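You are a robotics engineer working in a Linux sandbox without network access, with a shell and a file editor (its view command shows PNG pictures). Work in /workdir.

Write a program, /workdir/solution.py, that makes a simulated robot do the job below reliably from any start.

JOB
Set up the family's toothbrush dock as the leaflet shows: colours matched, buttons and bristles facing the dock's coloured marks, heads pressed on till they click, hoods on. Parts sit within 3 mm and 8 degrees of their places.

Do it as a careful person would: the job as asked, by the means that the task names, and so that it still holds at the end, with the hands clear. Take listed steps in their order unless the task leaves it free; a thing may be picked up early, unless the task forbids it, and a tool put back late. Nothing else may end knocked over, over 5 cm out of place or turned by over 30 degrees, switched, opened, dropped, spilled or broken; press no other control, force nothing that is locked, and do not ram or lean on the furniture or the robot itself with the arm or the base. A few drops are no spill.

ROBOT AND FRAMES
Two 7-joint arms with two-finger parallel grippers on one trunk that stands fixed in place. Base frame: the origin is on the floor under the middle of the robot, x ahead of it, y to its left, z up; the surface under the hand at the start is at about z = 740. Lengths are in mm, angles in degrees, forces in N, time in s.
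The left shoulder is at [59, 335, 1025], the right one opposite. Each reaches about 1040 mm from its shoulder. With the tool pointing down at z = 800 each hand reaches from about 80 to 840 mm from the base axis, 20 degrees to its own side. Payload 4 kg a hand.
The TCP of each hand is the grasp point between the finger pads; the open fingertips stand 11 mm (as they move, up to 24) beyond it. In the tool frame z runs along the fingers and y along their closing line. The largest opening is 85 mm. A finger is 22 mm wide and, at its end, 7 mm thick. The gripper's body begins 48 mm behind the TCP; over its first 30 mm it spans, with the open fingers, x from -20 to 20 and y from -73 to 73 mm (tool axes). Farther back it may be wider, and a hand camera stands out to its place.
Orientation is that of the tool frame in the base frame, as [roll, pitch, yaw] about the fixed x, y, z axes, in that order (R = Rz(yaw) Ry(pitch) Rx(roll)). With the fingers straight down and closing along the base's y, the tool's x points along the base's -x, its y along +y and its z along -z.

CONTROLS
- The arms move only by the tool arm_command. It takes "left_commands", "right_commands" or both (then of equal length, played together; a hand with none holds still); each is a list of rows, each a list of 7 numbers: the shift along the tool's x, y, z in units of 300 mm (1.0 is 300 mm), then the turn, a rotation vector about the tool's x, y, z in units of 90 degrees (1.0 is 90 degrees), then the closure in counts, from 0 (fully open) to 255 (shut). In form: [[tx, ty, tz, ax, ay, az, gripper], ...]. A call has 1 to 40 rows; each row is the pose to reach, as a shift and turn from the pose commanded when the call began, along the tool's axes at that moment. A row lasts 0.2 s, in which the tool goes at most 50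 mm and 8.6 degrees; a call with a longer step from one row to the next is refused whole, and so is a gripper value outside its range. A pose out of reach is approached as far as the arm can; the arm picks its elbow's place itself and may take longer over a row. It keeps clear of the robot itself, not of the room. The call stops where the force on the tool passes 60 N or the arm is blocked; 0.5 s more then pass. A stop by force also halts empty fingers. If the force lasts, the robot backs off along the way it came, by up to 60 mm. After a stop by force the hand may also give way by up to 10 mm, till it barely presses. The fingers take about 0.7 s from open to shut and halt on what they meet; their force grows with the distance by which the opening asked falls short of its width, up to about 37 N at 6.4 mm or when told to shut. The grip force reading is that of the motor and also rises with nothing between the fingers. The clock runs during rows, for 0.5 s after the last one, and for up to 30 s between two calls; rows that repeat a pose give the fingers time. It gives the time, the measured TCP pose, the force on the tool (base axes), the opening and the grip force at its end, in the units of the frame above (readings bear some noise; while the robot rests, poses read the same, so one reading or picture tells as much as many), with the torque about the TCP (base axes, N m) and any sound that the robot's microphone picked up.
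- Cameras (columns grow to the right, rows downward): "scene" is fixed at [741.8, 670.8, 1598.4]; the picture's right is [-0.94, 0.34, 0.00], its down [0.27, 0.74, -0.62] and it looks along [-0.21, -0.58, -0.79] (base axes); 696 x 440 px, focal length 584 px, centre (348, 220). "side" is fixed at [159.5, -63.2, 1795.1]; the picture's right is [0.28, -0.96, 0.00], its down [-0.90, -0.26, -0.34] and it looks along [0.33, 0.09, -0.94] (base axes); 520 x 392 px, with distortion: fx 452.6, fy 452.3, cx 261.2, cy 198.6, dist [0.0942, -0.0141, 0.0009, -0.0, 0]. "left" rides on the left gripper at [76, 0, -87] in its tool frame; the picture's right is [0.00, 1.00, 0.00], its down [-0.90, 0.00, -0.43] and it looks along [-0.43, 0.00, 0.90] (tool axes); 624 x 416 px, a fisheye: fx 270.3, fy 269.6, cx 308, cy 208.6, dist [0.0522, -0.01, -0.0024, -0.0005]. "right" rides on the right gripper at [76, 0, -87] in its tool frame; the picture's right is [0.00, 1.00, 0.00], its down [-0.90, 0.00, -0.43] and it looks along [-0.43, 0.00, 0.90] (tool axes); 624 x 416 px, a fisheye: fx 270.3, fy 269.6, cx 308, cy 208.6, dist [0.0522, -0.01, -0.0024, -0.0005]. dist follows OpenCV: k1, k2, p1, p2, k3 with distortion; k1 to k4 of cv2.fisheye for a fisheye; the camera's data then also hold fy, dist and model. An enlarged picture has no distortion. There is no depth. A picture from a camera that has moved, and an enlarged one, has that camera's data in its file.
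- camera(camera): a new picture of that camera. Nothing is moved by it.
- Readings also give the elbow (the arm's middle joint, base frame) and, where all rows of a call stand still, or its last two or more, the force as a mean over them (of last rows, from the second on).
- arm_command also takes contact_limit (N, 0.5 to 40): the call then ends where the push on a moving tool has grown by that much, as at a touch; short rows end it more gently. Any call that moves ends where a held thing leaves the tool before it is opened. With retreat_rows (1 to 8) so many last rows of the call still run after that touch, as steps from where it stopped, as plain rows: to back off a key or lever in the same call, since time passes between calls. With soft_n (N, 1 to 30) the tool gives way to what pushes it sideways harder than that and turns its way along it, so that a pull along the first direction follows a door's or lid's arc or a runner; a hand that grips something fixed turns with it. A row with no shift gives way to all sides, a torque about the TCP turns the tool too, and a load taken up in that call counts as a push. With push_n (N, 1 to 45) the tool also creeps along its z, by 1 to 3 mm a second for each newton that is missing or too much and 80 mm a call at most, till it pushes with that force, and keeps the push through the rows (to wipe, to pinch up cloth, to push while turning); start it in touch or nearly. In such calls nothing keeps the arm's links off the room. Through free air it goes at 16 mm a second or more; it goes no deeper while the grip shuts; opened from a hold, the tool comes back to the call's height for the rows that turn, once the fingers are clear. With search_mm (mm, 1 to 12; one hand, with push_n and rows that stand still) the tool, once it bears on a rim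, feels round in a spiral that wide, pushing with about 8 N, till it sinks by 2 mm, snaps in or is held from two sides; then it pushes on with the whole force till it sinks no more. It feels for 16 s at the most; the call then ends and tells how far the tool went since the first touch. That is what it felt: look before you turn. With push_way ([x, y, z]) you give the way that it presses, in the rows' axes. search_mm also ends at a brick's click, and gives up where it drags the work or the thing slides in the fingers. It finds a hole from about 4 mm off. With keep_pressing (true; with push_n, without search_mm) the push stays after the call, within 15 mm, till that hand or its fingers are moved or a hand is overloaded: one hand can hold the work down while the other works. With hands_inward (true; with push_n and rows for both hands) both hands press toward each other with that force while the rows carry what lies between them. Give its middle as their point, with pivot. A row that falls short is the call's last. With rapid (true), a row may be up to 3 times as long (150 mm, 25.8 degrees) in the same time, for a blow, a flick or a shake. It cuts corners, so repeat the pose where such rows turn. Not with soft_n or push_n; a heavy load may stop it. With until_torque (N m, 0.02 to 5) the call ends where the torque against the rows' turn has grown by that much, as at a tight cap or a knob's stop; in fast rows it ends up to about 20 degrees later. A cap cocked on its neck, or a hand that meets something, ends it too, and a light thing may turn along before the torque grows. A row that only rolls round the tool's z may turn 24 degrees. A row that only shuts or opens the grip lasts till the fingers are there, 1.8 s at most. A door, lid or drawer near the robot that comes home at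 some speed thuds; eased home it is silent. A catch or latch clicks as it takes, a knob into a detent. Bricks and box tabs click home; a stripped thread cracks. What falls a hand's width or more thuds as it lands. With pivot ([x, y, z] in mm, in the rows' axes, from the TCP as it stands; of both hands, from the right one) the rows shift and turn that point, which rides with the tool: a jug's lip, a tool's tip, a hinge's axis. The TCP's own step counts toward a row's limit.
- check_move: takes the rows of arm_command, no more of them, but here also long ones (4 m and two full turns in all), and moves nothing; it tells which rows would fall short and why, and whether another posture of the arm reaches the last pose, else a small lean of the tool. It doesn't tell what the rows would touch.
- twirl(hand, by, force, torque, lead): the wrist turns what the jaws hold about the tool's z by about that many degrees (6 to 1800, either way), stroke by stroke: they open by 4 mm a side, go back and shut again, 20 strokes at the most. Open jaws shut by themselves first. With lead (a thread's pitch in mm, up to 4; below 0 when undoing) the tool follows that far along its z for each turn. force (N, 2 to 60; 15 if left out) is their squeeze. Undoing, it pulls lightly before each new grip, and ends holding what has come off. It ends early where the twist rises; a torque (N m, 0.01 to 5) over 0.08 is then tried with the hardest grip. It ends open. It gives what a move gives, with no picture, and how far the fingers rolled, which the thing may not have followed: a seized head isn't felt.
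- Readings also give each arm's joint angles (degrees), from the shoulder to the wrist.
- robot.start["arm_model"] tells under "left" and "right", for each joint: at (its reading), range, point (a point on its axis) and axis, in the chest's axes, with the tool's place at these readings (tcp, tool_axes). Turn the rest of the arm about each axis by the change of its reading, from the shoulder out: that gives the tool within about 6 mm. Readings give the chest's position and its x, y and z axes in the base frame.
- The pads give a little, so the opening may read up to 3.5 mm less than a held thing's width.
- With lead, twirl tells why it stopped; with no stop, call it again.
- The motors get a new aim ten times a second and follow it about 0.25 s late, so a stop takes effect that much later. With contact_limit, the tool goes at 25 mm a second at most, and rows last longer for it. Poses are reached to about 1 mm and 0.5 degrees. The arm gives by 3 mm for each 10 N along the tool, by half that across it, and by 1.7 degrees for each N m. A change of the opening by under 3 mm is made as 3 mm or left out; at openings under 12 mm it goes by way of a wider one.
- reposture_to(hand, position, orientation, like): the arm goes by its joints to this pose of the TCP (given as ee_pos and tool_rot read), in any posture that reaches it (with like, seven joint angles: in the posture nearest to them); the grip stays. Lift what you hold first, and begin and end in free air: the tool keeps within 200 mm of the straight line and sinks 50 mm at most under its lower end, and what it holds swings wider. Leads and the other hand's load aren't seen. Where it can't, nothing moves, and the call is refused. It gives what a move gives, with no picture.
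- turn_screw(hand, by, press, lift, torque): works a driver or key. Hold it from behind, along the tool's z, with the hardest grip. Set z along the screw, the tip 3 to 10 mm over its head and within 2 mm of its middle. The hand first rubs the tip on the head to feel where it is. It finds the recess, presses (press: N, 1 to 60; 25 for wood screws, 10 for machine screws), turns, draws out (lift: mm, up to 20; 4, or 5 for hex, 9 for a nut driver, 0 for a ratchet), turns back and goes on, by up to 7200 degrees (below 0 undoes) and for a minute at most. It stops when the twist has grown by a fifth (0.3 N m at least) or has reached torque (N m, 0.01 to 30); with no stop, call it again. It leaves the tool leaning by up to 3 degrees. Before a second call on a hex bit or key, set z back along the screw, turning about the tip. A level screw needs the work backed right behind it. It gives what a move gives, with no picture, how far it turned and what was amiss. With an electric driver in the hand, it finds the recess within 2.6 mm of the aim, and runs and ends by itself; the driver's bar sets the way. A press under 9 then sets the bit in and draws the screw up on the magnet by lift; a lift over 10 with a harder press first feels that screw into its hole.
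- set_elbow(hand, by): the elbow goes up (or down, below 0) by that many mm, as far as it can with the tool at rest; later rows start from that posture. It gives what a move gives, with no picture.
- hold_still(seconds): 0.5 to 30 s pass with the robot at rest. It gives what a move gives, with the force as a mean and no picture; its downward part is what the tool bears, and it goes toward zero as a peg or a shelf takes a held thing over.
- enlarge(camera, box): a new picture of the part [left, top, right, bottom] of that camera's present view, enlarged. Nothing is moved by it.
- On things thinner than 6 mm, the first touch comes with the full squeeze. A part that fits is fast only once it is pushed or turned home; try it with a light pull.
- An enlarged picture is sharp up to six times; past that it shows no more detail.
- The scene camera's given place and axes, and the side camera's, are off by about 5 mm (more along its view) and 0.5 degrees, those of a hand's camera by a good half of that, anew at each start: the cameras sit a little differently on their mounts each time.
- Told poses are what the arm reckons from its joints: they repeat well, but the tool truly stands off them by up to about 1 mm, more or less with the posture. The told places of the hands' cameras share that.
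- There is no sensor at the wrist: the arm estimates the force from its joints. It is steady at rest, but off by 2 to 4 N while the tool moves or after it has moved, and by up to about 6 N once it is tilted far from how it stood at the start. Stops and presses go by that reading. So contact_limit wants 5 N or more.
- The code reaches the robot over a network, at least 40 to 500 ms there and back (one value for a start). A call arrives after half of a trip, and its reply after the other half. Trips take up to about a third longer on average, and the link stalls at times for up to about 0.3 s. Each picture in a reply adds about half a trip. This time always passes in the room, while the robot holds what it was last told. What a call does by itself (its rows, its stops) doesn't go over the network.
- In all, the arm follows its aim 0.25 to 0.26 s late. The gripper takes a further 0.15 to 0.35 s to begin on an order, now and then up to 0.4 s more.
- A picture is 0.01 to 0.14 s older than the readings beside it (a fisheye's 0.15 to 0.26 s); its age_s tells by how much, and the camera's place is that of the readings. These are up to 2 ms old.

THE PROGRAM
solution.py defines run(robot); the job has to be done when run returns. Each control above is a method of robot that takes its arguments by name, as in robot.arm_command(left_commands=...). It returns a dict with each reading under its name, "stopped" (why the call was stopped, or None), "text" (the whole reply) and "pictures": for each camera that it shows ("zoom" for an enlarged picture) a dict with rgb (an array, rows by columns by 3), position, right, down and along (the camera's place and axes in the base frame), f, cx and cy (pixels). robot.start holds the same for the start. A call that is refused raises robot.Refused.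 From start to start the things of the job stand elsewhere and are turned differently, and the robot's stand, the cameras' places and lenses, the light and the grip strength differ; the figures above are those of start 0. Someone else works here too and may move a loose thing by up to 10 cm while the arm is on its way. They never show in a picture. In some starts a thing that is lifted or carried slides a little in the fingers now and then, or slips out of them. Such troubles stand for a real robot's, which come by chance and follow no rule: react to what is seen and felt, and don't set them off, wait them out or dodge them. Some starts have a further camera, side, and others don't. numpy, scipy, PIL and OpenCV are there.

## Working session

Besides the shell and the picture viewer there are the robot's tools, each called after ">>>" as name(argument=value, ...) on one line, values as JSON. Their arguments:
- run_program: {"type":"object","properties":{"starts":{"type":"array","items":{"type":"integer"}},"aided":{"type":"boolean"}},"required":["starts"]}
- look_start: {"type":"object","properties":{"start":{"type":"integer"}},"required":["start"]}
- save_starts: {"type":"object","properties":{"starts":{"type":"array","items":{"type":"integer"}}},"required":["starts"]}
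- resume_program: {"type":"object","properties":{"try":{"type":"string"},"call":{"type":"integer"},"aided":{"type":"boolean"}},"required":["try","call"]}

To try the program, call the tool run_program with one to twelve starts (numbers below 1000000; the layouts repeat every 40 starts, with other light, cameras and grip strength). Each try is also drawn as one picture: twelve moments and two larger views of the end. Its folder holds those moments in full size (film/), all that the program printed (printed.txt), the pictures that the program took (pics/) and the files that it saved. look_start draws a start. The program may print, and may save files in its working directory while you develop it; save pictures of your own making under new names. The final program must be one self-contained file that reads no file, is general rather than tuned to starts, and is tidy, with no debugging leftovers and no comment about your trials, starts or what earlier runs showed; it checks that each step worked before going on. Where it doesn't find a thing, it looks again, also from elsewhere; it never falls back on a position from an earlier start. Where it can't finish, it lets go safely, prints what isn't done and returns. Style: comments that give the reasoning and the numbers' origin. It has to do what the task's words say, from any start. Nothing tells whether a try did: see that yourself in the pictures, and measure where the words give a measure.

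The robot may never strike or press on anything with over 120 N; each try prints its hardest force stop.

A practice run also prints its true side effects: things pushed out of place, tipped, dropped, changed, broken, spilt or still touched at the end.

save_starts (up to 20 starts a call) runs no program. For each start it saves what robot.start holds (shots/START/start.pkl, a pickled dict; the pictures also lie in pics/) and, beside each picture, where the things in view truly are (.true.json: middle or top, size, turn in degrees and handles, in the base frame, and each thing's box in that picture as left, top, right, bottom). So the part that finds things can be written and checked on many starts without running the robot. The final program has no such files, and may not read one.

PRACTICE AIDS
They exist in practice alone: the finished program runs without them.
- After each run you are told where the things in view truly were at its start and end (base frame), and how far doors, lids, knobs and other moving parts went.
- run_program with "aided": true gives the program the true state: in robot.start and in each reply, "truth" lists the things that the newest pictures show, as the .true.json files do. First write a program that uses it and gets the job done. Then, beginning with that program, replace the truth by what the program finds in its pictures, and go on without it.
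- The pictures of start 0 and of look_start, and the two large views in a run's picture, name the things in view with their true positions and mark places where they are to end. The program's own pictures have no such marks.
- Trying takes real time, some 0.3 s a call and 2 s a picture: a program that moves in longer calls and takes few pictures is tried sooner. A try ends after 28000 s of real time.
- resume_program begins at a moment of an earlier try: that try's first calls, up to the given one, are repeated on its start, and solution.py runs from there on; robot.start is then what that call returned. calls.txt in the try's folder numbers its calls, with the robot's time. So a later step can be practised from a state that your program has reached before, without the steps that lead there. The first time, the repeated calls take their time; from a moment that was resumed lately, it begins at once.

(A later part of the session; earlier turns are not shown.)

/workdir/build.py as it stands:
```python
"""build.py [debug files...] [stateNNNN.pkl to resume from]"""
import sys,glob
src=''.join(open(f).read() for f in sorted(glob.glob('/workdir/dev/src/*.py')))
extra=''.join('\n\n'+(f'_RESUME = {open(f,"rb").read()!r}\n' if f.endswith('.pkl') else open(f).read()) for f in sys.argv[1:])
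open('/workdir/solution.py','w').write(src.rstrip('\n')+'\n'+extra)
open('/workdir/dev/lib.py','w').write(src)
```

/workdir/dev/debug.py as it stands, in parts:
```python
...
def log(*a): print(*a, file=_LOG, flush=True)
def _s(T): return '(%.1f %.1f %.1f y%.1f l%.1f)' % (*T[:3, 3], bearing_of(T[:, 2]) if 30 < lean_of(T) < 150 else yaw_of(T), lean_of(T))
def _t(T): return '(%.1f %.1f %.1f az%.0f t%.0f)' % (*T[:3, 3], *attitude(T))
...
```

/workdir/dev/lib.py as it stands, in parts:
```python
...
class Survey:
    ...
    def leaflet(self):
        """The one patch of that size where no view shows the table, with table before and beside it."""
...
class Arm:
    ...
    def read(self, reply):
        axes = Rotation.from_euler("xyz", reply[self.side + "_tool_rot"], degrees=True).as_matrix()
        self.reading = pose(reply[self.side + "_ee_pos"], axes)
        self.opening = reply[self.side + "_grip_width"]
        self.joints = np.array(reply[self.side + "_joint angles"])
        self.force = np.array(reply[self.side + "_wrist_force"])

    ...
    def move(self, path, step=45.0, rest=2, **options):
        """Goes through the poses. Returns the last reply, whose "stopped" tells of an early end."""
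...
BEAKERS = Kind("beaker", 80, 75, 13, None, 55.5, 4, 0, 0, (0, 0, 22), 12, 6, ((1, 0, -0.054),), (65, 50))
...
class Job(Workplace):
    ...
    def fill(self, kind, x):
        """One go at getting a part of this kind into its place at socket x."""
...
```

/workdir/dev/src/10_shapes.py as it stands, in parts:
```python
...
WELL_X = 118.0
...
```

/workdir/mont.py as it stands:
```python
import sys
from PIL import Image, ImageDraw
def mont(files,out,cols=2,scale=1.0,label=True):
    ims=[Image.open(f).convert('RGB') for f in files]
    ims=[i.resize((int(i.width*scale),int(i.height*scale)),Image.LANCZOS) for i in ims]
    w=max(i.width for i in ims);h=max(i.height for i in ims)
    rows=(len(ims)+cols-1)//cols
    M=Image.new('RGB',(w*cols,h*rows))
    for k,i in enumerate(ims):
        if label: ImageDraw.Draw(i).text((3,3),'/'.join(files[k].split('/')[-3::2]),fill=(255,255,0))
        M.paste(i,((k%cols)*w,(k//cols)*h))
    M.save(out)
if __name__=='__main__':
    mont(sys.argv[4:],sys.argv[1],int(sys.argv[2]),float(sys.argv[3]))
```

```bash
cd /workdir && R=runs/027_start49; python3 mont.py /tmp/m.png 4 1 $R/f131_0.jpg $R/f131_1.jpg $R/f132_0.jpg $R/f133_0.jpg; python3 - <<'E'
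import re,glob,numpy as np
for kind in ('head','hood','collar ring','handle','beaker'):
  rows=[]
  for f in sorted(glob.glob('runs/02[3-7]*/log.txt')):
    L=open(f).read().split('\n'); k=None
    for i,l in enumerate(L):
        if l.startswith('FILL'): k=l[5:].startswith(kind)
        if k and l.startswith('   seat'):
            mv=[]
            for m in L[i+1:i+30]:
                g=re.match(r'\s+#(\d+) \w (\w+) \((\S+) (\S+) (\S+) .*? e(\[.*?\])? w\S+ F\[(.*?)\]',m)
                if g:
                    if g[2] in('grip','carry_to_dock','set_down'): break
                    mv.append((g[2],float(g[5]),np.array(g[6][1:-1].split(),float) if g[6] else None,float(g[7].split()[2]),'STOP' in m,'HEARD' in m,g[1]))
            if len(mv)<3: continue
            ent=dict(zip(('head','hood','collar ring','handle','beaker'),(20,25,29,25,12)))[kind]
            # the go to 'above' is the last move before the slow one
            j=next((j for j in range(1,len(mv)) if mv[j-1][1]-mv[j][1]>9 and j>=2),None)
            if j is None: rows.append(f'?{f[5:16]}#{mv[0][6]}'); continue
            tz=mv[j-1][1]-mv[j-1][2][2]-ent-6
            s=f'{mv[j][1]-tz:.1f}'+('s' if mv[j][4] else '')+(f'/{mv[-1][1]-tz:.1f}' if kind=='head' else '')
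            if any(m[0]=='comes_off' for m in mv): s+=f'!{f[5:16]}#{mv[j][6]}'
            rows.append(s)
  print(kind,len(rows),' '.join(rows))
E
```

```text
head 77 14.0/0.0 13.4/0.1 13.1/-0.2 12.8/-0.8 13.8/0.1 12.3/-1.6 14.6s/1.0 14.1/0.3 13.1/-0.4 15.9/2.4!023_start8/#500 12.8/-1.5 13.9/2.2 13.3/-1.1 13.1/-0.5 13.1/-0.4 13.5/0.2 12.1/-2.1 13.7/-1.7 12.0/-1.9 13.6/-0.5 13.7/-1.0 13.2/-0.9 13.2/-0.8 13.8/0.7 13.5/-0.9 14.1/-0.6 12.6/-1.7 14.4/1.3 13.5/-0.2 13.7/-0.4 12.5/-2.2 12.5/-3.1 13.8/-0.4 12.8/-2.1 13.7/0.6 12.5/-1.1 13.1/1.0 12.1/-2.2 13.2/0.1 12.4/-2.2 13.4/-0.3 13.2/-0.9 12.7/-1.1 13.2/-0.6 13.6/-0.4 14.1/0.1 13.6/0.1 14.6s/0.6 14.1/-1.1 13.7/-1.1 13.1/-0.4 14.5/1.1 14.9/1.1 13.1/-1.4 12.3/-2.1 13.0/-1.5 12.9/-1.7 13.5/-0.9 13.9/-1.6 13.6/-0.8 10.6/-6.4 14.2/1.3 13.3/-1.6 13.1/-1.5 13.0/-1.2 13.8/-1.4 12.2/-1.8 12.5/-1.7 14.9/31.6!027_start49#434 13.3/-0.4 13.6/-0.2 13.8/0.1 12.9/-0.9 13.0/-1.7 12.7/-0.3 13.7/-0.6 13.1/0.0
hood 72 0.0 -0.7 1.9 0.7 1.8 -0.3 1.0 -0.3 2.2 1.3 0.9 1.8 -0.1 2.8 3.1s 2.7 0.2 4.0s 2.6 2.0 2.5s 2.2 -1.4 0.7 1.5 0.9 -0.1 1.6 1.1 -0.2 0.3 -0.2 0.5 -0.4 0.5 -0.3 0.4 1.6 -0.5 0.5 1.3 0.3 1.0 1.0 -0.1 0.0 -0.4 2.0s 1.4 0.0 1.7 1.8 0.3 0.8 0.6 0.9 0.4 -0.1 0.4 0.0 0.4 0.3 0.7 -1.4 0.6 1.8 -0.3 0.2 0.2 0.8 0.6 0.0
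collar ring 81 -0.5 2.5s 1.7s 1.4 2.3 1.2 2.0 2.9 1.5 10.0s!023_start8/#375 0.9 1.4 1.8 2.7 2.1 1.6 2.6s 2.0 1.2 0.7 1.8 1.4 0.7 1.7 1.6 1.6 1.2 1.7 2.0 1.9 2.3 1.1 1.4 1.0 0.8 2.2 1.7 3.6 0.4 1.0 1.4 1.8 1.7 3.2s 1.3 2.0 1.2 0.2 0.8 1.7 0.8 0.6 1.9 1.0 1.1 2.0 1.5 1.2 2.4s 0.9 1.2 1.5 0.2 1.2 1.9 1.0 -0.1 1.0 1.2 1.5 0.8 0.6 1.8 0.8 1.2 0.9 2.2 0.4 0.9 1.0 0.7
handle 96 -0.5 -0.1 -0.7 -0.1 0.6 0.4 0.1 0.7 0.3 0.2 -0.2 0.0 -0.6 0.1 -0.1 0.2 0.1 0.3 -0.5 0.4 0.3 0.2 0.2 ?024_start11#231 ?024_start11#239 ?024_start11#247 ?024_start11#255 ?024_start11#263 ?024_start11#271 -0.3 0.2 0.5 0.1 -0.0 0.8 0.0 -0.1 0.1 0.6 0.1 ?024_start6/#200 ?024_start6/#208 ?024_start6/#216 ?024_start6/#224 ?024_start6/#232 ?024_start6/#240 0.4 -0.6 -0.3 -0.2 0.1 -0.3 0.1 0.1 0.8 0.1 -0.6 -0.5 -0.5 -0.1 -0.4 -0.5 -0.6 -0.5 0.1 0.4 0.0 0.4 -0.2 0.1 0.0 -0.2 0.5 0.2 0.1 -0.0 0.1 0.7 0.1 0.2 0.4 0.4 -0.5 0.0 0.4 -0.1 -0.6 -0.6 0.2 -0.3 0.3 0.5 -0.1 0.1 0.3 0.1
beaker 26 -0.1 -0.1 -0.1 0.4 0.4 -0.5 0.3 0.0 0.4 0.1 -0.3 0.3 0.0 -0.5 0.2 0.3 ?027_start46#72 ?027_start46#80 ?027_start46#88 ?027_start46#96 ?027_start46#104 0.3 0.2 -0.0 -0.3 -0.5
```

View /tmp/m.png

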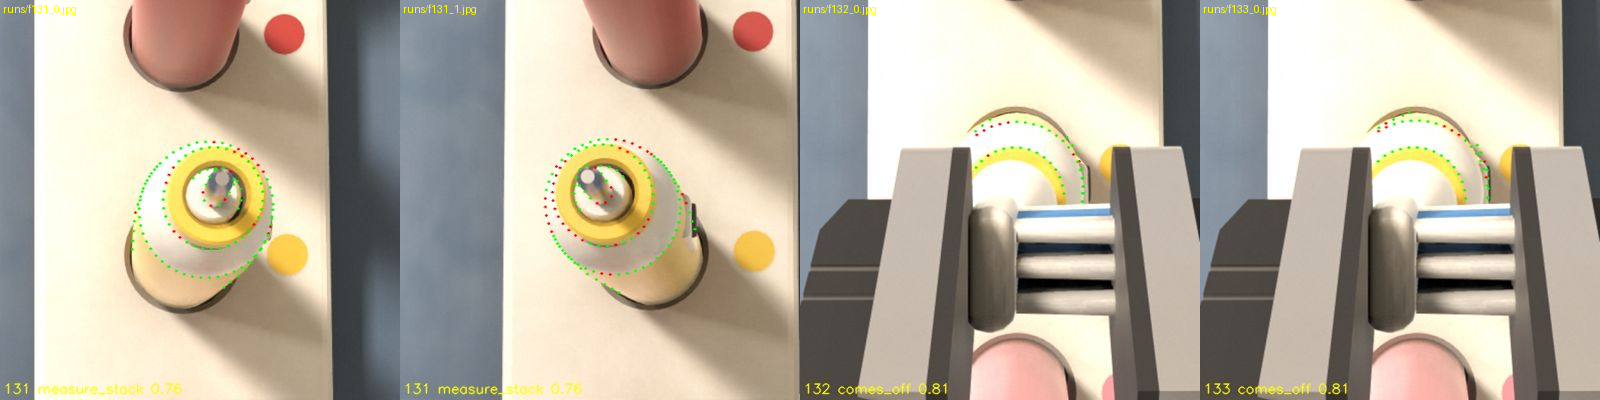

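```bash
cd /workdir && grep -n "" runs/027_start46/log.txt | sed -n '22,125p' | cut -c1-185 | grep -v "truth teal\|solve_mount"
```

```text
24:  MOUNT left 4 views [-0.5  0.7 -5.6] [ 2.2 -0.2 -1.1] dock (880.9 132.6 740.0 y-12.2 l0.0)
25:!! SETBACK no place to look from call 41
26:      #43 l park (400.6 479.7 1030.0 az0 t-0) e[ 0.6 -0.3  0. ] w85.2 F[ 1.6 -0.3  0.4] J[-10  10  16  99  -3  72  27]
27:      #45 r look_from (750.1 81.9 951.6 az-0 t50) e[ 1.4 -0.7  1.7] w85.2 F[-3.2 -0.8 -0.9] J[ 57  54  33  65  14  28 -56]
28:!! SETBACK no place to look from call 46
29:      #49 r look_from (658.1 -11.5 991.2 az150 t-10) e[-0.8  0.8 -0.4] w85.2 F[ 0.1 -0.4  0.3] J[ 26  55 -25  32  30  91 111]
34:  MOUNT right 2 views [-1.1 -1.2 -3.8] [ 4.3 -2.8 -2.4] dock (880.8 132.6 740.0 y-12.0 l0.0)
35:PARTS head [ 535 -255]; head [ 537 -205]; head [ 538 -155]; head [ 540 -105]; teal handle [758 394]; yellow handle [646 354]; red handle [478 371]; pink handle [639 526]; teal collar
36:FILL beaker 118.0 call 50 real 88
37:      #52 r park (401.1 -479.8 1030.3 az-0 t-0) e[1.1 0.2 0.3] w85.2 F[1.1 0.6 1.5] J[-21  10   4  98  -1  72  25]
38:   check failed left: : row 19, 20 row 19: joint 4 at its end (1 is at the shoulder); short by 19.0 mm and 2.0 degrees; another posture of the arm reaches the last p
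39:   check failed left: : row 24, 25 row 24: joint 4 at its end (1 is at the shoulder); short by 12.0 mm and 2.0 degrees; another posture of the arm reaches the last p
40:   check failed left: : row 21, 24 row 21: joint 4 at its end (1 is at the shoulder); short by 7.0 mm and 2.0 degrees; another posture of the arm reaches the last po
41:   check failed left: : row 20, 21 row 20: joint 4 at its end (1 is at the shoulder); short by 37.0 mm and 4.0 degrees; another posture of the arm reaches the last p
42:  TAKE beaker (638.8 -2.0 740.0 y0.0 l0.0) left face [15.   0.  55.5] tilt 62 open 71.5 cost 8.5 goal (996.3 108.1 762.0 y-12.0 l0.0)
43:      #59 l take (620.1 -7.0 866.5 az15 t62) e[-0.5 -0.1  0.3] w71.2 F[-0.3 -0.6  0.1] J[ 90  72  67  96  -3  15 -77]
44:    fit13 measure (638.8 -2.7 740.0 y0.0 l0.0)>(639.0 -2.9 740.1 y0.1 l0.0) s=0.85 e=161
45:      #61 l reach_for (635.5 -4.5 846.0 az15 t62) e[ 0.2 -0.6 -0.3] w71.2 F[-0.3  0.   0.4] J[ 88  75  66  94  -4  13 -78]
46:      #62 l reach_for (635.6 -3.5 820.8 az15 t62) e[ 0.3  0.4 -0.5] w71.2 F[0.  0.5 0.4] J[ 87  78  65  94  -6  12 -79]
47:    fit14 measure (639.0 -2.9 740.1 y0.0 l0.0)>(638.9 -3.0 740.1 y-0.6 l0.0) s=0.86 e=311
48:      #64 l grip (635.7 -3.9 821.2 az15 t62) e w54.8 F[0.  0.5 0.3] J[ 87  78  65  94  -6  12 -79]
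49:      #65 l take (635.8 -4.0 835.3 az15 t62) e[ 0.2 -0.1  0.1] w54.8 F[-1.   0.2 -2.7] J[ 87  76  66  94  -5  13 -78]
50:  PUT call 65
51:        truth rinsing beaker [638  -3 794] y167 t0
52:      #68 l carry_to_dock (993.6 105.9 885.9 az3 t62) e[ 0.6 -2.1  4.2] w54.8 F[ 0.1 -0.1 -1.1] J[ 30  77  39  36  -3  16 -40]
53:      #69 l carry_to_dock (992.5 108.0 881.7 az3 t62) e[-0.5  0.   0. ] w54.8 F[ 0.3 -0.6 -1. ] J[ 29  76  38  37  -3  15 -39]
54:        truth rinsing beaker [995 108 841] y155 t0
55:    fit15 measure_load (995.5 108.8 801.0 y-12.3 l0.4)>(996.1 109.1 800.6 y-12.4 l0.5) s=0.81 e=118
56:    fit16 measure_load (995.5 108.8 801.0 y-12.3 l0.4)>(996.5 109.1 800.4 y-12.5 l0.7) s=0.83 e=123
57:    fit17 measure_socket (874.0 133.0 740.0 y-12.0 l0.0)>(874.3 134.4 740.3 y-12.4 l0.0) s=0.93 e=67
58:   seat (989.6 109.0 762.3 y-12.4 l0.0)
59:      #72 l put (986.0 108.7 869.1 az3 t62) e[-0.4  0.1 -0.4] w54.8 F[ 0.5 -1.  -1.6] J[ 30  76  38  40  -3  13 -39]
60:      #73 l put (986.1 108.7 861.6 az3 t62) e[-0.3  0.1  0.1] w54.8 F[ 0.7  0.  -0.9] J[ 30  77  38  40  -3  12 -40]
61:      #74 l put (987.3 108.5 854.9 az3 t62) e[ 0.9 -0.1 12.9] w54.8 F[ 0.3 -0.7  0.8] J[ 30  78  39  39  -4  12 -40] STOP the force on the tool changed by as much
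62:      #75 l comes_off (986.6 108.7 871.7 az3 t62) e[-0.7  0.2 -0.2] w54.8 F[-0.3  0.5 -0.8] J[ 30  76  37  40  -3  13 -39]
63:      #76 l put (986.6 108.7 871.4 az3 t62) e[-0.5  0.1 -0.4] w54.8 F[-0.3  0.5 -0.8] J[ 30  76  37  40  -3  13 -39]
64:      #77 l carry_to_dock (993.0 107.7 881.5 az3 t61) e[-0.1  0.  -0.7] w54.8 F[-0.5 -0.3 -1.4] J[ 29  77  37  35  -3  17 -38]
65:    fit18 measure_load (995.1 108.7 801.0 y-12.0 l0.6)>(994.7 108.7 800.9 y-11.8 l0.9) s=0.83 e=122
66:    fit19 measure_load (995.1 108.7 801.0 y-12.0 l0.6)>(994.8 108.7 800.8 y-11.8 l0.9) s=0.84 e=126
67:    fit20 measure_socket (866.3 136.0 740.3 y-12.4 l0.0)>(866.4 136.4 740.7 y-12.5 l0.0) s=0.96 e=70
68:   seat (988.3 110.0 762.3 y-12.0 l0.0)
69:      #80 l put (984.8 109.7 870.4 az3 t62) e[-0.3  0.2  0.8] w54.8 F[ 0.1 -0.6 -0.6] J[ 31  77  39  40  -3  13 -40]
70:      #81 l put (985.1 109.2 861.9 az3 t62) e[-0.  -0.3  0.3] w54.8 F[ 0.3 -0.2 -1.4] J[ 31  78  39  40  -3  12 -41]
71:      #82 l put (985.0 109.8 855.0 az3 t62) e[-0.1  0.3 12.9] w54.5 F[ 1.2 -0.5 -0.8] J[ 31  78  40  40  -4  11 -41] STOP the force on the tool changed by as much
72:      #83 l comes_off (985.1 109.7 871.8 az3 t62) e[ 0.1 -0.1 -0.2] w54.5 F[ 0.   0.4 -1.3] J[ 30  76  38  40  -3  13 -39]
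73:      #84 l put (985.1 109.6 872.0 az3 t62) e[ 0.1 -0.2  0.1] w54.5 F[ 0.   0.4 -1.3] J[ 30  76  38  40  -3  13 -39]
74:      #85 l carry_to_dock (993.0 106.9 881.9 az3 t62) e[-0.1 -0.8 -0.4] w54.5 F[-0.6 -0.1 -1.5] J[ 29  77  37  36  -3  16 -39]
75:    fit21 measure_load (996.0 107.2 800.7 y-11.9 l0.3)>(995.2 107.3 800.8 y-11.6 l0.9) s=0.82 e=118
76:    fit22 measure_load (996.0 107.2 800.7 y-11.9 l0.3)>(995.1 107.3 800.8 y-11.6 l0.9) s=0.82 e=117
77:    fit23 measure_socket (859.2 137.2 740.7 y-12.5 l0.0)>(859.2 137.0 740.8 y-12.3 l0.0) s=0.96 e=82
78:   seat (989.1 109.1 762.1 y-11.8 l0.0)
79:      #88 l put (987.3 109.0 869.6 az3 t63) e[0.1 0.2 0.3] w54.5 F[-1.  -0.4 -1.6] J[ 31  77  40  40  -3  12 -41]
80:      #89 l put (987.4 108.8 861.6 az3 t63) e[ 0.2 -0.   0.3] w54.5 F[ 0.1  0.2 -1.1] J[ 31  78  40  40  -4  11 -41]
81:      #90 l put (987.9 108.5 854.9 az3 t63) e[ 0.7 -0.3 13.1] w54.5 F[ 0.1 -0.9  0.5] J[ 31  79  41  40  -4  10 -42] STOP the force on the tool changed by as much
82:      #91 l comes_off (987.2 109.3 871.6 az3 t63) e[-0.7  0.8 -0.3] w54.5 F[ 0.   0.4 -1. ] J[ 30  77  39  40  -3  12 -40]
83:      #92 l put (987.2 109.3 871.6 az3 t63) e[-0.5  0.5 -0.2] w54.5 F[ 0.   0.4 -1. ] J[ 30  77  39  40  -3  12 -40]
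84:      #93 l carry_to_dock (992.8 107.9 881.7 az2 t62) e[-0.3  0.2 -0.5] w54.5 F[-0.2  0.9 -1. ] J[ 29  76  37  38  -3  14 -39]
85:    fit24 measure_load (996.1 108.5 800.1 y-12.2 l0.1)>(995.2 108.6 800.1 y-12.1 l0.7) s=0.83 e=120
86:    fit25 measure_load (996.1 108.5 800.1 y-12.2 l0.1)>(995.2 108.6 800.1 y-12.1 l0.7) s=0.82 e=119
87:    fit26 measure_socket (851.2 139.0 740.8 y-12.3 l0.0)>(858.5 136.9 740.8 y-12.0 l0.0) s=0.98 e=80
88:   seat (995.7 108.7 762.0 y-11.7 l0.0)
89:      #96 l put (991.4 108.2 869.2 az3 t63) e[0.1 0.1 0.1] w54.5 F[ 1.  -0.5 -1.5] J[ 30  78  40  39  -4  12 -41]
90:      #97 l put (991.6 108.3 861.3 az3 t63) e[0.3 0.2 0.2] w54.5 F[ 0.9  0.2 -1.9] J[ 30  79  40  39  -4  12 -42]
91:!! SLID beaker by [-2.4 -0.7  0.4] tool [-0.7  0.6 -2.4] t3 call 98
92:      #98 l put (991.2 107.5 854.0 az3 t63) e[-0.1 -0.6 12.4] w54.5 F[0.8 0.8 0.2] J[ 31  80  42  39  -4  10 -43] STOP the force on the tool changed by as much
93:      #99 l comes_off (991.3 107.7 870.6 az3 t63) e[ 0.1  0.2 -0.4] w54.5 F[-0.6  0.1 -2.5] J[ 30  78  39  38  -3  12 -41]
94:      #100 l put (991.2 107.7 870.5 az3 t63) e[-0.   0.1 -0.4] w54.5 F[-0.5  0.1 -2.4] J[ 30  78  39  38  -3  12 -41]
95:      #101 l carry_to_dock (993.0 108.3 881.9 az3 t63) e[-0.   0.6 -0.2] w54.5 F[-0.8 -0.6 -1.3] J[ 30  77  39  38  -3  13 -40]
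96:        truth rinsing beaker [994 108 841] y155 t3
97:    fit27 measure_load (996.3 108.3 800.6 y-11.7 l0.2)>(994.1 108.0 800.7 y-11.7 l1.7) s=0.77 e=104
98:    fit28 measure_load (996.3 108.3 800.6 y-11.7 l0.2)>(994.3 108.0 800.6 y-11.6 l1.6) s=0.79 e=109
99:    fit29 measure_socket (850.9 138.1 740.8 y-12.0 l0.0)>(852.6 138.1 741.0 y-12.1 l0.0) s=0.90 e=30
100:   seat (990.3 109.2 762.2 y-12.0 l0.0)
101:      #104 l put (986.9 109.6 869.2 az2 t64) e[ 0.  -0.4  0.1] w54.5 F[-0.4 -0.6  0.2] J[ 32  77  42  43  -4   8 -42]
102:      #105 l put (987.1 110.1 861.2 az2 t65) e[0.2 0.1 0.1] w54.5 F[-0.2  0.1 -1.3] J[ 32  78  42  43  -4   7 -43]
103:      #106 l put (987.8 109.4 854.2 az2 t65) e[ 0.9 -0.6 12.6] w54.5 F[-0.8 -0.3  0.8] J[ 32  79  44  43  -5   6 -44] STOP the force on the tool changed by as much
104:      #107 l comes_off (987.2 109.6 871.0 az2 t65) e[-0.6  0.2 -0.2] w54.5 F[-0.1 -0.3 -2.2] J[ 32  77  42  43  -4   7 -42]
105:      #108 l put (987.2 109.6 870.9 az2 t65) e[-0.4  0.1 -0.2] w54.5 F[-0.2 -0.2 -2.2] J[ 32  77  42  43  -4   7 -42]
106:      #109 l carry_to_dock (992.0 107.9 881.6 az3 t64) e[-0.9  0.2 -0.3] w54.5 F[ 0.5 -0.4 -0.3] J[ 31  77  42  40  -4  11 -42]
107:    fit30 measure_load (994.6 108.3 801.0 y-11.6 l0.3)>(993.0 108.1 801.1 y-11.7 l1.5) s=0.83 e=119
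108:    fit31 measure_load (994.6 108.3 801.0 y-11.6 l0.3)>(993.1 108.1 801.1 y-11.7 l1.4) s=0.83 e=119
109:    fit32 measure_socket (847.4 139.3 741.0 y-12.1 l0.0)>(847.4 139.3 741.0 y-12.1 l0.0) s=0.00 e=-0
110:!! SETBACK the dock isn't where it was call 111
111:  SETDOWN (653.0 -57.0 740.0 y-104.6 l0.0) call 111
112:      #114 l set_down (653.1 -54.3 850.7 az-90 t66) e[ 0.4 -0.7 -0. ] w54.5 F[-0.6 -0.9  0.1] J[-15  82 -62  70  -8  38  96]
113:        truth rinsing beaker [653 -57 810] y63 t1
114:    fit33 measure_load (653.5 -57.8 769.5 y-104.3 l0.2)>(653.6 -56.6 769.6 y-104.5 l0.9) s=0.73 e=91
115:    fit34 measure_load (653.5 -57.8 769.5 y-104.3 l0.2)>(653.5 -56.6 769.6 y-104.4 l0.8) s=0.74 e=93
116:      #116 l set_down (653.0 -54.4 830.7 az-90 t67) e[ 0.3 -0.6  0.1] w54.5 F[ 0.  -0.1 -0.9] J[-16  84 -63  69  -7  38  98]
117:      #117 l set_down (653.0 -53.8 820.4 az-90 t67) e[ 0.3 -0.   1.8] w54.5 F[-0.2 -0.4  3.6] J[-15  86 -62  68  -7  38  99]
118:      #118 l set_down (653.0 -53.8 820.4 az-90 t67) e[0. 0. 0.] w54.5 F[ 0.1 -0.9  1.1] J[-15  86 -62  68  -7  38  99]
119:        truth rinsing beaker [653 -57 780] y63 t0
120:      #119 l grip (653.1 -53.8 820.5 az-90 t67) e w64.8 F[-0.1 -1.   0.9] J[-15  86 -62  68  -7  38  99]
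121:      #120 l let_go (653.2 -53.9 845.4 az-90 t67) e[ 0.2 -0.1 -0.2] w64.8 F[ 0.8  0.1 -0.4] J[-16  83 -63  69  -8  38  97]
122:FIND dock (852.6 138.1 741.0 y-12.1 l0.0) call 120 real 237
123:      #122 l look_from (731.5 157.4 926.1 az-60 t30) e[ 0.  -0.  -0.6] w85.2 F[ 0.1 -0.7  0.8] J[-10  50 -30  66  -2  50  55]
124:      #125 l look_from (836.5 239.3 926.9 az-15 t30) e[0.5 0.2 0.2] w85.2 F[ 0.3 -1.   1.4] J[ 2 52 -5 56 -2 43 11]
125:      #128 l look_from (836.0 108.3 926.4 az-15 t30) e[-0.  -0.3 -0.3] w85.2 F[ 0.4 -0.8 -0.2] J[16 55  0 48  1 47 -2]
```

```bash
cd /workdir && sed -n '/^FILL beaker/,/^FILL handle/p' runs/027_start53/log.txt | cut -c1-185 | grep -v "fit.*identify" | head -60
```

```text
FILL beaker 118.0 call 57 real 88
   check failed right: : row 25, 26 row 25: joint 4 at its end (1 is at the shoulder); short by 48.0 mm and 8.0 degrees; another posture of the arm reaches the last p
   check failed right: : row 21, 22 row 21: joint 4 at its end (1 is at the shoulder); short by 40.0 mm and 3.0 degrees; another posture of the arm reaches the last p
   check failed right: : row 25, 26 row 25: joint 4 at its end (1 is at the shoulder); short by 23.0 mm and 3.0 degrees; another posture of the arm reaches the last p
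  TAKE beaker (722.4 -363.0 740.0 y0.0 l0.0) right face [285.    0.   55.5] tilt 62 open 71.5 cost 5.2 goal (897.1 88.5 762.0 y82.0 l0.0)
      #64 r take (717.1 -345.4 868.3 az-75 t62) e[-0.4 -0.6  2.2] w71.3 F[ 2.   0.3 -2.7] J[  40   71   41   61   26   65 -109]
    fit17 measure (722.4 -359.5 740.0 y0.0 l0.0)>(722.2 -359.1 740.6 y0.9 l0.0) s=0.83 e=155
      #66 r reach_for (721.1 -355.1 846.6 az-75 t62) e[-0.1  0.3 -0.1] w71.3 F[ 1.4 -0.2 -2.7] J[  38   72   41   61   26   63 -110]
      #67 r reach_for (721.8 -355.3 822.2 az-75 t62) e[0.6 0.1 0.5] w71.3 F[ 1.7  0.8 -1.8] J[  38   75   40   60   26   62 -112]
    fit18 measure (721.8 -358.7 740.6 y0.0 l0.0)>(722.1 -359.1 740.4 y0.8 l0.0) s=0.70 e=211
      #69 r grip (721.6 -355.3 822.4 az-75 t62) e w55.7 F[ 1.6  0.9 -1.8] J[  38   75   40   60   26   62 -112]
      #70 r take (721.8 -354.5 835.4 az-75 t62) e[ 0.3  0.8 -0.6] w55.7 F[ 1.1  0.3 -3.6] J[  38   73   40   60   26   63 -111]
  PUT call 70
        truth rinsing beaker [ 723 -359  794] y-116 t0
!! SLID beaker by [-19.5  -1.2   6.5] tool [ -3.6  -1.2 -20.3] t29 call 73
      #74 r carry_to_dock (893.3 87.5 883.1 az7 t62) e[-0.2 -0.6  0.4] w55.2 F[ 1.5 -2.2 -1.1] J[ 43  72  27  45  37  15 -72]
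        truth rinsing beaker [879  86 847] y-41 t28
    fit19 measure_load (897.1 88.0 801.5 y82.0 l0.0)>(897.1 88.9 801.5 y81.9 l0.0) s=0.09 e=-96
    fit20 measure_load (897.1 88.0 801.5 y82.0 l0.0)>(896.2 88.2 790.1 y82.0 l0.0) s=0.13 e=-83
    fit21 measure_load (897.1 88.0 801.5 y82.0 l0.0)>(898.1 88.8 801.5 y81.8 l0.0) s=0.12 e=-89
    fit22 measure_load (897.1 88.0 801.5 y82.0 l0.0)>(859.2 84.3 811.8 y81.4 l28.3) s=0.83 e=106
    fit23 measure_load (897.1 88.0 801.5 y82.0 l0.0)>(859.3 84.4 811.7 y85.3 l28.2) s=0.79 e=96
    fit24 measure_load (897.1 88.0 801.5 y82.0 l0.0)>(864.7 82.7 804.0 y84.1 l25.7) s=0.48 e=20
    fit25 measure_load (897.1 88.0 801.5 y82.0 l0.0)>(873.9 87.2 795.4 y81.2 l18.3) s=0.36 e=-12
    fit26 measure_load (897.1 88.0 801.5 y82.0 l0.0)>(871.4 82.1 808.3 y84.1 l12.6) s=0.41 e=1
    fit27 measure_load (897.1 88.0 801.5 y82.0 l0.0)>(870.4 81.0 808.3 y83.0 l14.2) s=0.39 e=-2
    fit28 measure_load (897.1 88.0 801.5 y82.0 l0.0)>(881.6 85.1 797.6 y81.9 l8.0) s=0.27 e=-38
    fit29 measure_load (897.1 88.0 801.5 y82.0 l0.0)>(921.6 89.6 813.9 y81.2 l14.9) s=0.19 e=-68
    fit30 measure_load (897.1 88.0 801.5 y82.0 l0.0)>(877.9 84.4 793.4 y81.9 l12.2) s=0.18 e=-61
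    fit31 measure_load (897.1 88.0 801.5 y82.0 l0.0)>(930.0 91.8 814.8 y83.4 l21.2) s=0.17 e=-73
    fit32 measure_load (897.1 88.0 801.5 y82.0 l0.0)>(931.0 91.6 813.6 y84.7 l21.7) s=0.21 e=-62
!! SETBACK the beaker has shifted too far in the fingers call 77
  SETDOWN (649.6 166.1 749.5 y164.1 l25.0) call 77
      #79 r set_down (650.0 196.9 853.3 az90 t65) e[-0.4  0.6  0.6] w55.2 F[ 0.1 -2.2  0. ] J[   0  100 -100   58   57   43   54]
        truth rinsing beaker [649 184 816] y43 t25
    fit33 measure_load (648.7 166.9 780.1 y164.0 l25.3)>(648.4 166.8 780.0 y163.6 l25.3) s=0.90 e=124
    fit34 measure_load (648.7 166.9 780.1 y164.0 l25.3)>(648.4 166.9 780.0 y163.6 l25.3) s=0.90 e=123
      #81 r set_down (650.5 196.5 832.6 az90 t65) e[ 0.1  0.2 -0.3] w55.2 F[-1.7 -2.5 -2.3] J[   0  102 -101   57   56   43   57]
      #82 r set_down (650.8 196.7 823.6 az90 t65) e[0.4 0.4 2.7] w55.2 F[-0.5 -3.4  3.8] J[   0  103 -101   56   56   43   58]
      #83 r set_down (650.8 196.7 823.6 az90 t65) e[0. 0. 0.] w55.2 F[ 0.1 -3.   1.7] J[   0  103 -101   56   56   43   58]
        truth rinsing beaker [650 163 780] y45 t0
      #84 r grip (650.8 196.7 823.6 az90 t65) e w65.6 F[ 0.  -2.9  1.4] J[   0  103 -101   56   56   43   58]
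      #85 r let_go (650.7 196.6 848.9 az90 t65) e[-0.1 -0.1  0.3] w65.6 F[ 0.3 -3.5  0.3] J[   0  101 -102   57   57   44   55]
FILL beaker 118.0 call 85 real 144
      #86 r park (400.9 -480.2 1029.3 az0 t0) e[ 0.9 -0.2 -0.7] w65.6 F[-1.3 -0.5  0.2] J[-78  36 -89  97  36  84 -15]
      elbow right J[-78  36 -89  97  36  84 -15]
  TAKE beaker (649.6 166.1 749.5 y164.1 l25.0) left face [270.    0.   55.5] tilt 30 open 71.5 cost 0.4 goal (897.1 88.5 762.0 y37.0 l0.0)
      #90 l take (648.6 192.2 871.8 az74 t30) e[-0.2 -0.1 -0.6] w71.3 F[ 0.2  0.7 -2.8] J[  34   53   14   64   20   70 -107]
    fit35 measure (649.6 167.5 749.5 y164.1 l25.0)>(649.8 167.1 749.7 y162.8 l25.0) s=0.08 e=-117
!! SETBACK the beaker isn't where it was call 91
FIND beaker (649.6 166.1 749.5 y164.1 l25.0) call 91 real 155
      #93 l look_from (526.4 116.9 937.4 az75 t15) e[ 0.  -0.   1.1] w85.1 F[ 0.2 -0.7 -2. ] J[  37   36    7   79   11   70 -110]
      #96 l look_from (679.2 218.1 936.2 az60 t15) e[ 0.1  0.8 -0.1] w85.1 F[ 0.2  0.  -1.9] J[ 20  46   5  59  12  72 -80]
      #99 l look_from (655.0 57.5 936.9 az15 t15) e[-0.4 -0.1  0.6] w85.1 F[ 0.1 -1.7 -1.4] J[ 26  45  -8  62  18  64 -53]
  suspects [(0.99, [650.0, 162.0, 740.0]), (0.95, [664.0, 152.0, 740.0]), (0.86, [686.0, 120.0, 740.0]), (0.74, [763.0, 215.0, 740.0])] lost: ['beaker']
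      #102 l look_from (514.3 117.9 857.0 az60 t15) e[-0.3  0.   0.7] w85.1 F[ 0.5  0.2 -1.3] J[  38   38    6   92   14   52 -101]
      #105 l look_from (679.2 214.1 856.4 az60 t15) e[-0.3  0.9  0.1] w85.1 F[-1.2  1.  -1.6] J[ 20  50   4  66  13  61 -83]
      #108 l look_from (662.2 40.7 856.4 az31 t15) e[ 1.3 -0.6  0.1] w85.1 F[-1.9  0.7 -1. ] J[ 31  53  -2  59  17  62 -70]
      #111 l look_from (529.3 108.4 856.3 az59 t15) e[0.3 0.9 0. ] w85.1 F[-0.9  0.6 -0.5] J[  38   40    6   88   14   54 -101]
      #114 l look_from (694.1 203.4 856.1 az60 t15) e[ 0.1  0.6 -0.2] w85.1 F[-1.   0.4  0. ] J[ 21  53   6  60  11  64 -82]
```

```bash
cd /workdir && ls runs/027_start53 | grep -v "^f[0-9]\|^state"; sed -n 71,76p runs/027_start53/calls.txt | cut -c1-400; grep -n "PARTS" runs/027_start53/log.txt | cut -c1-700; grep -n -B14 -A22 "SLID pink" runs/027_start46/log.txt | cut -c1-180 | grep -v "fit.*measure_load"
```

```text
calls.txt
film
film.png
fits.pkl
log.txt
pics
printed.txt
solution.py
71 137.9 s check_move
72 146.5 s arm_command
73 155.0 s arm_command
74 157.2 s arm_command
75 157.3 s enlarge
76 157.4 s enlarge
40:PARTS head [ 433 -342]; head [ 443 -293]; head [ 453 -244]; head [ 464 -195]; teal handle [739 372]; yellow handle [722 246]; red handle [608 338]; pink handle [471 327]; teal collar ring [408 343]; yellow collar ring [518 190]; red collar ring [561 210]; pink collar ring [637 -65]; hood [496 -37]; hood [525   4]; hood [ 722 -125]; hood [ 638 -107]; beaker [ 722 -363] dock (780.0 74.1 740.0 y7.0 l0.0)
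299-        truth pink handle [581  71 825] y-90 t0
300-      #259 l grip (576.0 69.9 873.3 az15 t20) e w35.5 F[ 0.7 -0.8 -0.2] J[ 66  47  55  92 -34  44 -19]
301-      #260 l let_go (576.2 70.7 919.4 az15 t20) e[0.2 0.8 0.5] w35.5 F[ 0.2  0.2 -1.1] J[ 67  44  58  89 -32  51 -20]
302-FILL handle -75.0 call 260 real 511
303-  TAKE pink handle (581.0 72.0 740.0 y-90.0 l0.0) left face [15.   0.  26.5] tilt 30 open 42.5 cost 0.2 goal (808.0 148.2 749.4 y-12.2 l0.0)
304-      #263 l take (578.7 81.1 917.2 az-75 t30) e[-0.   0.5 -0.3] w42.8 F[0.9 0.2 0.2] J[ 16  34   8  93 -44  48  93]
305-    fit92 measure (581.0 72.0 740.0 y-90.0 l0.0)>(581.4 71.7 740.6 y-90.5 l0.0) s=0.96 e=85
306-      #265 l reach_for (578.9 80.6 931.8 az-75 t30) e[-0.2  0.2 -0.5] w42.8 F[ 0.4 -0.5 -0.2] J[ 17  33   8  92 -43  50  91]
307-      #266 l reach_for (579.3 79.9 872.9 az-75 t30) e[ 0.2 -0.5 -0.2] w42.8 F[ 0.9  0.  -0.5] J[ 16  38   6  95 -48  43  98]
308-    fit93 measure (581.4 71.7 740.6 y-90.0 l0.0)>(581.4 71.7 740.7 y-90.7 l0.0) s=0.92 e=156
309-      #268 l grip (579.4 79.9 873.4 az-75 t30) e w25.5 F[ 0.9  0.  -0.4] J[ 16  38   6  95 -48  43  98]
310-      #269 l take (579.3 80.4 887.9 az-75 t30) e[0.1 0.3 0.6] w25.5 F[ 1.2  0.7 -1.4] J[ 16  37   7  94 -46  45  96]
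311-  PUT call 269
312-        truth pink handle [581  72 838] y-90 t0
313:!! SLID pink handle by [ -8.8  -5.1 -13.1] tool [-14.5   4.7   6.8] t9 call 271
314-      #271 l carry_to_dock (799.6 147.1 934.0 az3 t30) e[ 0.1 -0.8  0.1] w25.5 F[ 1.1  1.7 -1. ] J[ 39  55  50  61 -41  49   3]
315-        truth pink handle [799 142 872] y-12 t9
330-    fit108 measure_socket (880.9 132.4 740.4 y-12.2 l0.0)>(881.0 132.6 740.1 y-12.2 l0.0) s=0.90 e=216
331-   seat (807.7 148.4 749.1 y-12.2 l0.0)
332-      #275 l put (803.0 145.2 933.7 az1 t35) e[ 0.2 -0.  -0.2] w25.5 F[ 0.  -1.3 -1.7] J[ 44  56  54  64 -37  43   2]
333-      #276 l put (802.9 145.4 926.1 az2 t35) e[0.1 0.2 0.2] w25.5 F[ 0.1 -0.4 -1.1] J[ 44  57  53  65 -37  42   2]
334-      #277 l put (803.1 144.7 895.0 az2 t35) e[ 0.3 -0.5  1.6] w25.5 F[ 0.3 -0.6  1.9] J[ 44  59  53  67 -40  39   3]
335-      #278 l put (803.0 144.7 895.0 az2 t35) e[-0.1  0.   0. ] w25.5 F[ 0.8 -0.6  0.7] J[ 44  59  53  67 -40  39   3]
```

View /workdir/runs/027_start53/film.png

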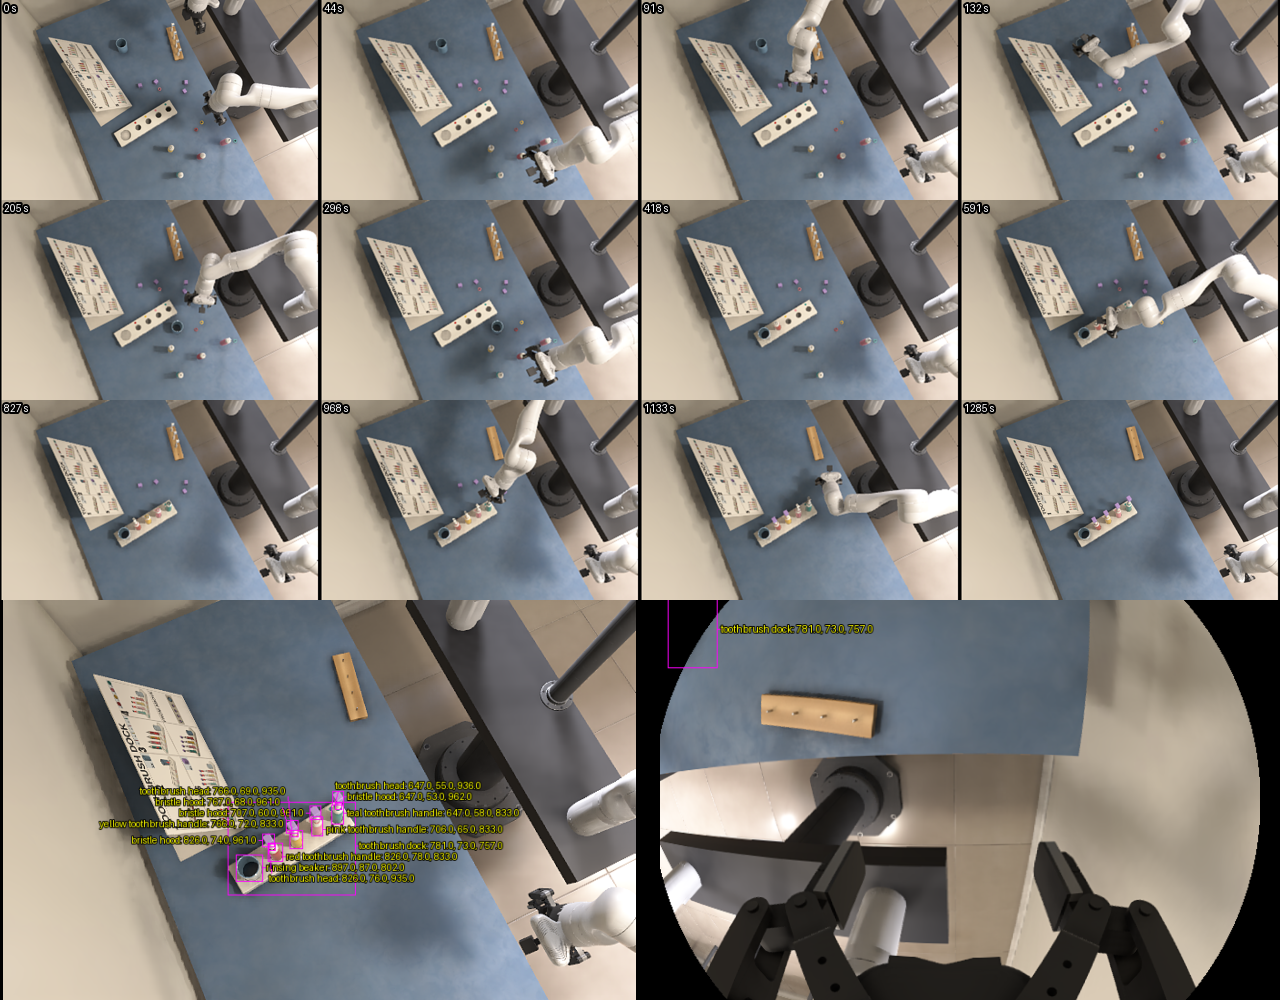

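```bash
cd /workdir && ls runs/027_start53/state00*; cat > dev/h3.py <<'E'
_go = Arm.go
def _piecewise(s, path, step=45.0):
    if s.load and len(path) > 6:
        log('PATH', len(path)); [log('   p', _t(T), _s(T @ s.held)) for T in path]
        for T in path:
            s.move([T], step)
            tr = s.robot.camera(camera='scene').get('truth') or []
            tr = tr['things'] if isinstance(tr, dict) else tr
            log('      B', [(t['centre'], t['tilt']) for t in tr if 'beaker' in t['name']])
        raise SystemExit
    return _go(s, path, step)
Arm.go = _piecewise
def _HOOK(job):
    log('leaflet', _s(job.leaflet.pose))
    try: job.fill(BEAKERS, WELL_X)
    except SystemExit: pass
E
python3 build.py dev/debug.py dev/h3.py runs/027_start53/state0057.pkl; sed -n '/^LEAFLET/,/^$/p' dev/src/10_shapes.py
```

```text
runs/027_start53/state0057.pkl
runs/027_start53/state0085.pkl
runs/027_start53/state0091.pkl
LEAFLET = [Piece([(x, y, z) for x in (-216, 216)
                  for y, z in ((0, 0), (205, 0), (150, 268), (165, 262))], "white")]
BEAKER = [lathe("beaker", (22.5, 0), (24, 2), (28.15, 79.3), (27.65, 80)), disc(None, 25, (0, 0, 80))]
HEAD = [lathe("white", (7, 0), (7, 14), (3.5, 35.7)), lathe("white", (3.5, 35.7), (3.1, 52)),
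        block("white", (-6, -2.2, 50), (6, 2.9, 74), 2.1),
        block("white", (-4.6, -12.3, 52), (4.6, -1, 71.7), 0.8)]
HEAD += [Piece([(x + side, y, 71.8) for side in (-0.45, 0.45) for y in (-12, -2.6)], "dark", UP)
         for x in (-1.72, 1.72)]  # the gaps between the tufts
HOOD = [block("purple", (-8.75, -10.25, 0), (8.75, 10.25, 28), 2),
        Piece([(x, y, 0) for x in (-7.25, 7.25) for y in (-8.25, 8.25)], None, -UP)]
PANEL = [Piece([(x, -12.85, z) for x in (-4.5, 4.5) for z in (70, 110)], "white", np.array(FRONT)),
         disc("dark", 3.6, (0, -14, 100.6), FRONT)]
# Creases in a handle's top. Seen from the hand that holds it, they tell which way it leans.
CREASES = [disc(None, r, (0, 0, z)) for r, z in ((8.8, 139.8), (4.8, 147.8), (1.1, 168.8))]
```

>>> resume_program(try="027_start53", call=57, aided=true)

```text
start 53: the program ran to its end; ended at 175 s after 58 calls; force stops 0; side effects: dock beaker is still touched; picture: runs/028_start53/film.png
truly, at the start (base frame, mm): toothbrush dock middle [781.0, 73.0, 757.0], turned 7.0 degrees; rinsing beaker middle [723.0, -360.0, 780.0], turned -116.0 degrees; teal toothbrush handle middle [740.0, 372.0, 825.0], turned -72.0 degrees; teal collar ring middle [410.0, 346.0, 744.0], turned 15.0 degrees; bristle hood middle [724.0, -124.0, 754.0], turned -103.0 degrees; pink toothbrush handle middle [473.0, 328.0, 825.0], turned -124.0 degrees; pink collar ring middle [639.0, -65.0, 744.0], turned 8.0 degrees; bristle hood middle [498.0, -35.0, 754.0], turned 156.0 degrees; yellow toothbrush handle middle [725.0, 246.0, 825.0], turned -52.0 degrees; yellow collar ring middle [519.0, 190.0, 744.0], turned -34.0 degrees; bristle hood middle [641.0, -106.0, 754.0], turned -70.0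 degrees; red toothbrush handle middle [610.0, 339.0, 825.0], turned -87.0 degrees; red collar ring middle [563.0, 210.0, 744.0], turned 36.0 degrees; bristle hood middle [527.0, 5.0, 754.0], turned -173.0 degrees; toothbrush head middle [463.0, -194.0, 793.0], turned -102.0 degrees; toothbrush head middle [453.0, -242.0, 793.0], turned -102.0 degrees
truly, at the end (base frame, mm): toothbrush dock middle [781.0, 73.0, 757.0], turned 7.0 degrees; rinsing beaker middle [877.0, 86.0, 850.0], turned -48.0 degrees; teal toothbrush handle middle [740.0, 372.0, 825.0], turned -72.0 degrees; teal collar ring middle [410.0, 346.0, 744.0], turned 15.0 degrees; bristle hood middle [724.0, -124.0, 754.0], turned -103.0 degrees; pink toothbrush handle middle [473.0, 328.0, 825.0], turned -124.0 degrees; pink collar ring middle [639.0, -65.0, 744.0], turned 8.0 degrees; bristle hood middle [498.0, -35.0, 754.0], turned 156.0 degrees; yellow toothbrush handle middle [725.0, 246.0, 825.0], turned -52.0 degrees; yellow collar ring middle [519.0, 190.0, 744.0], turned -34.0 degrees; bristle hood middle [641.0, -106.0, 754.0], turned -70.0 degrees; red toothbrush handle middle [610.0, 339.0, 825.0], turned -87.0 degrees; red collar ring middle [563.0, 210.0, 744.0], turned 36.0 degrees; bristle hood middle [527.0, 5.0, 754.0], turned -173.0 degrees; toothbrush head middle [463.0, -194.0, 793.0], turned -102.0 degrees; toothbrush head middle [453.0, -242.0, 793.0], turned -102.0 degrees
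```

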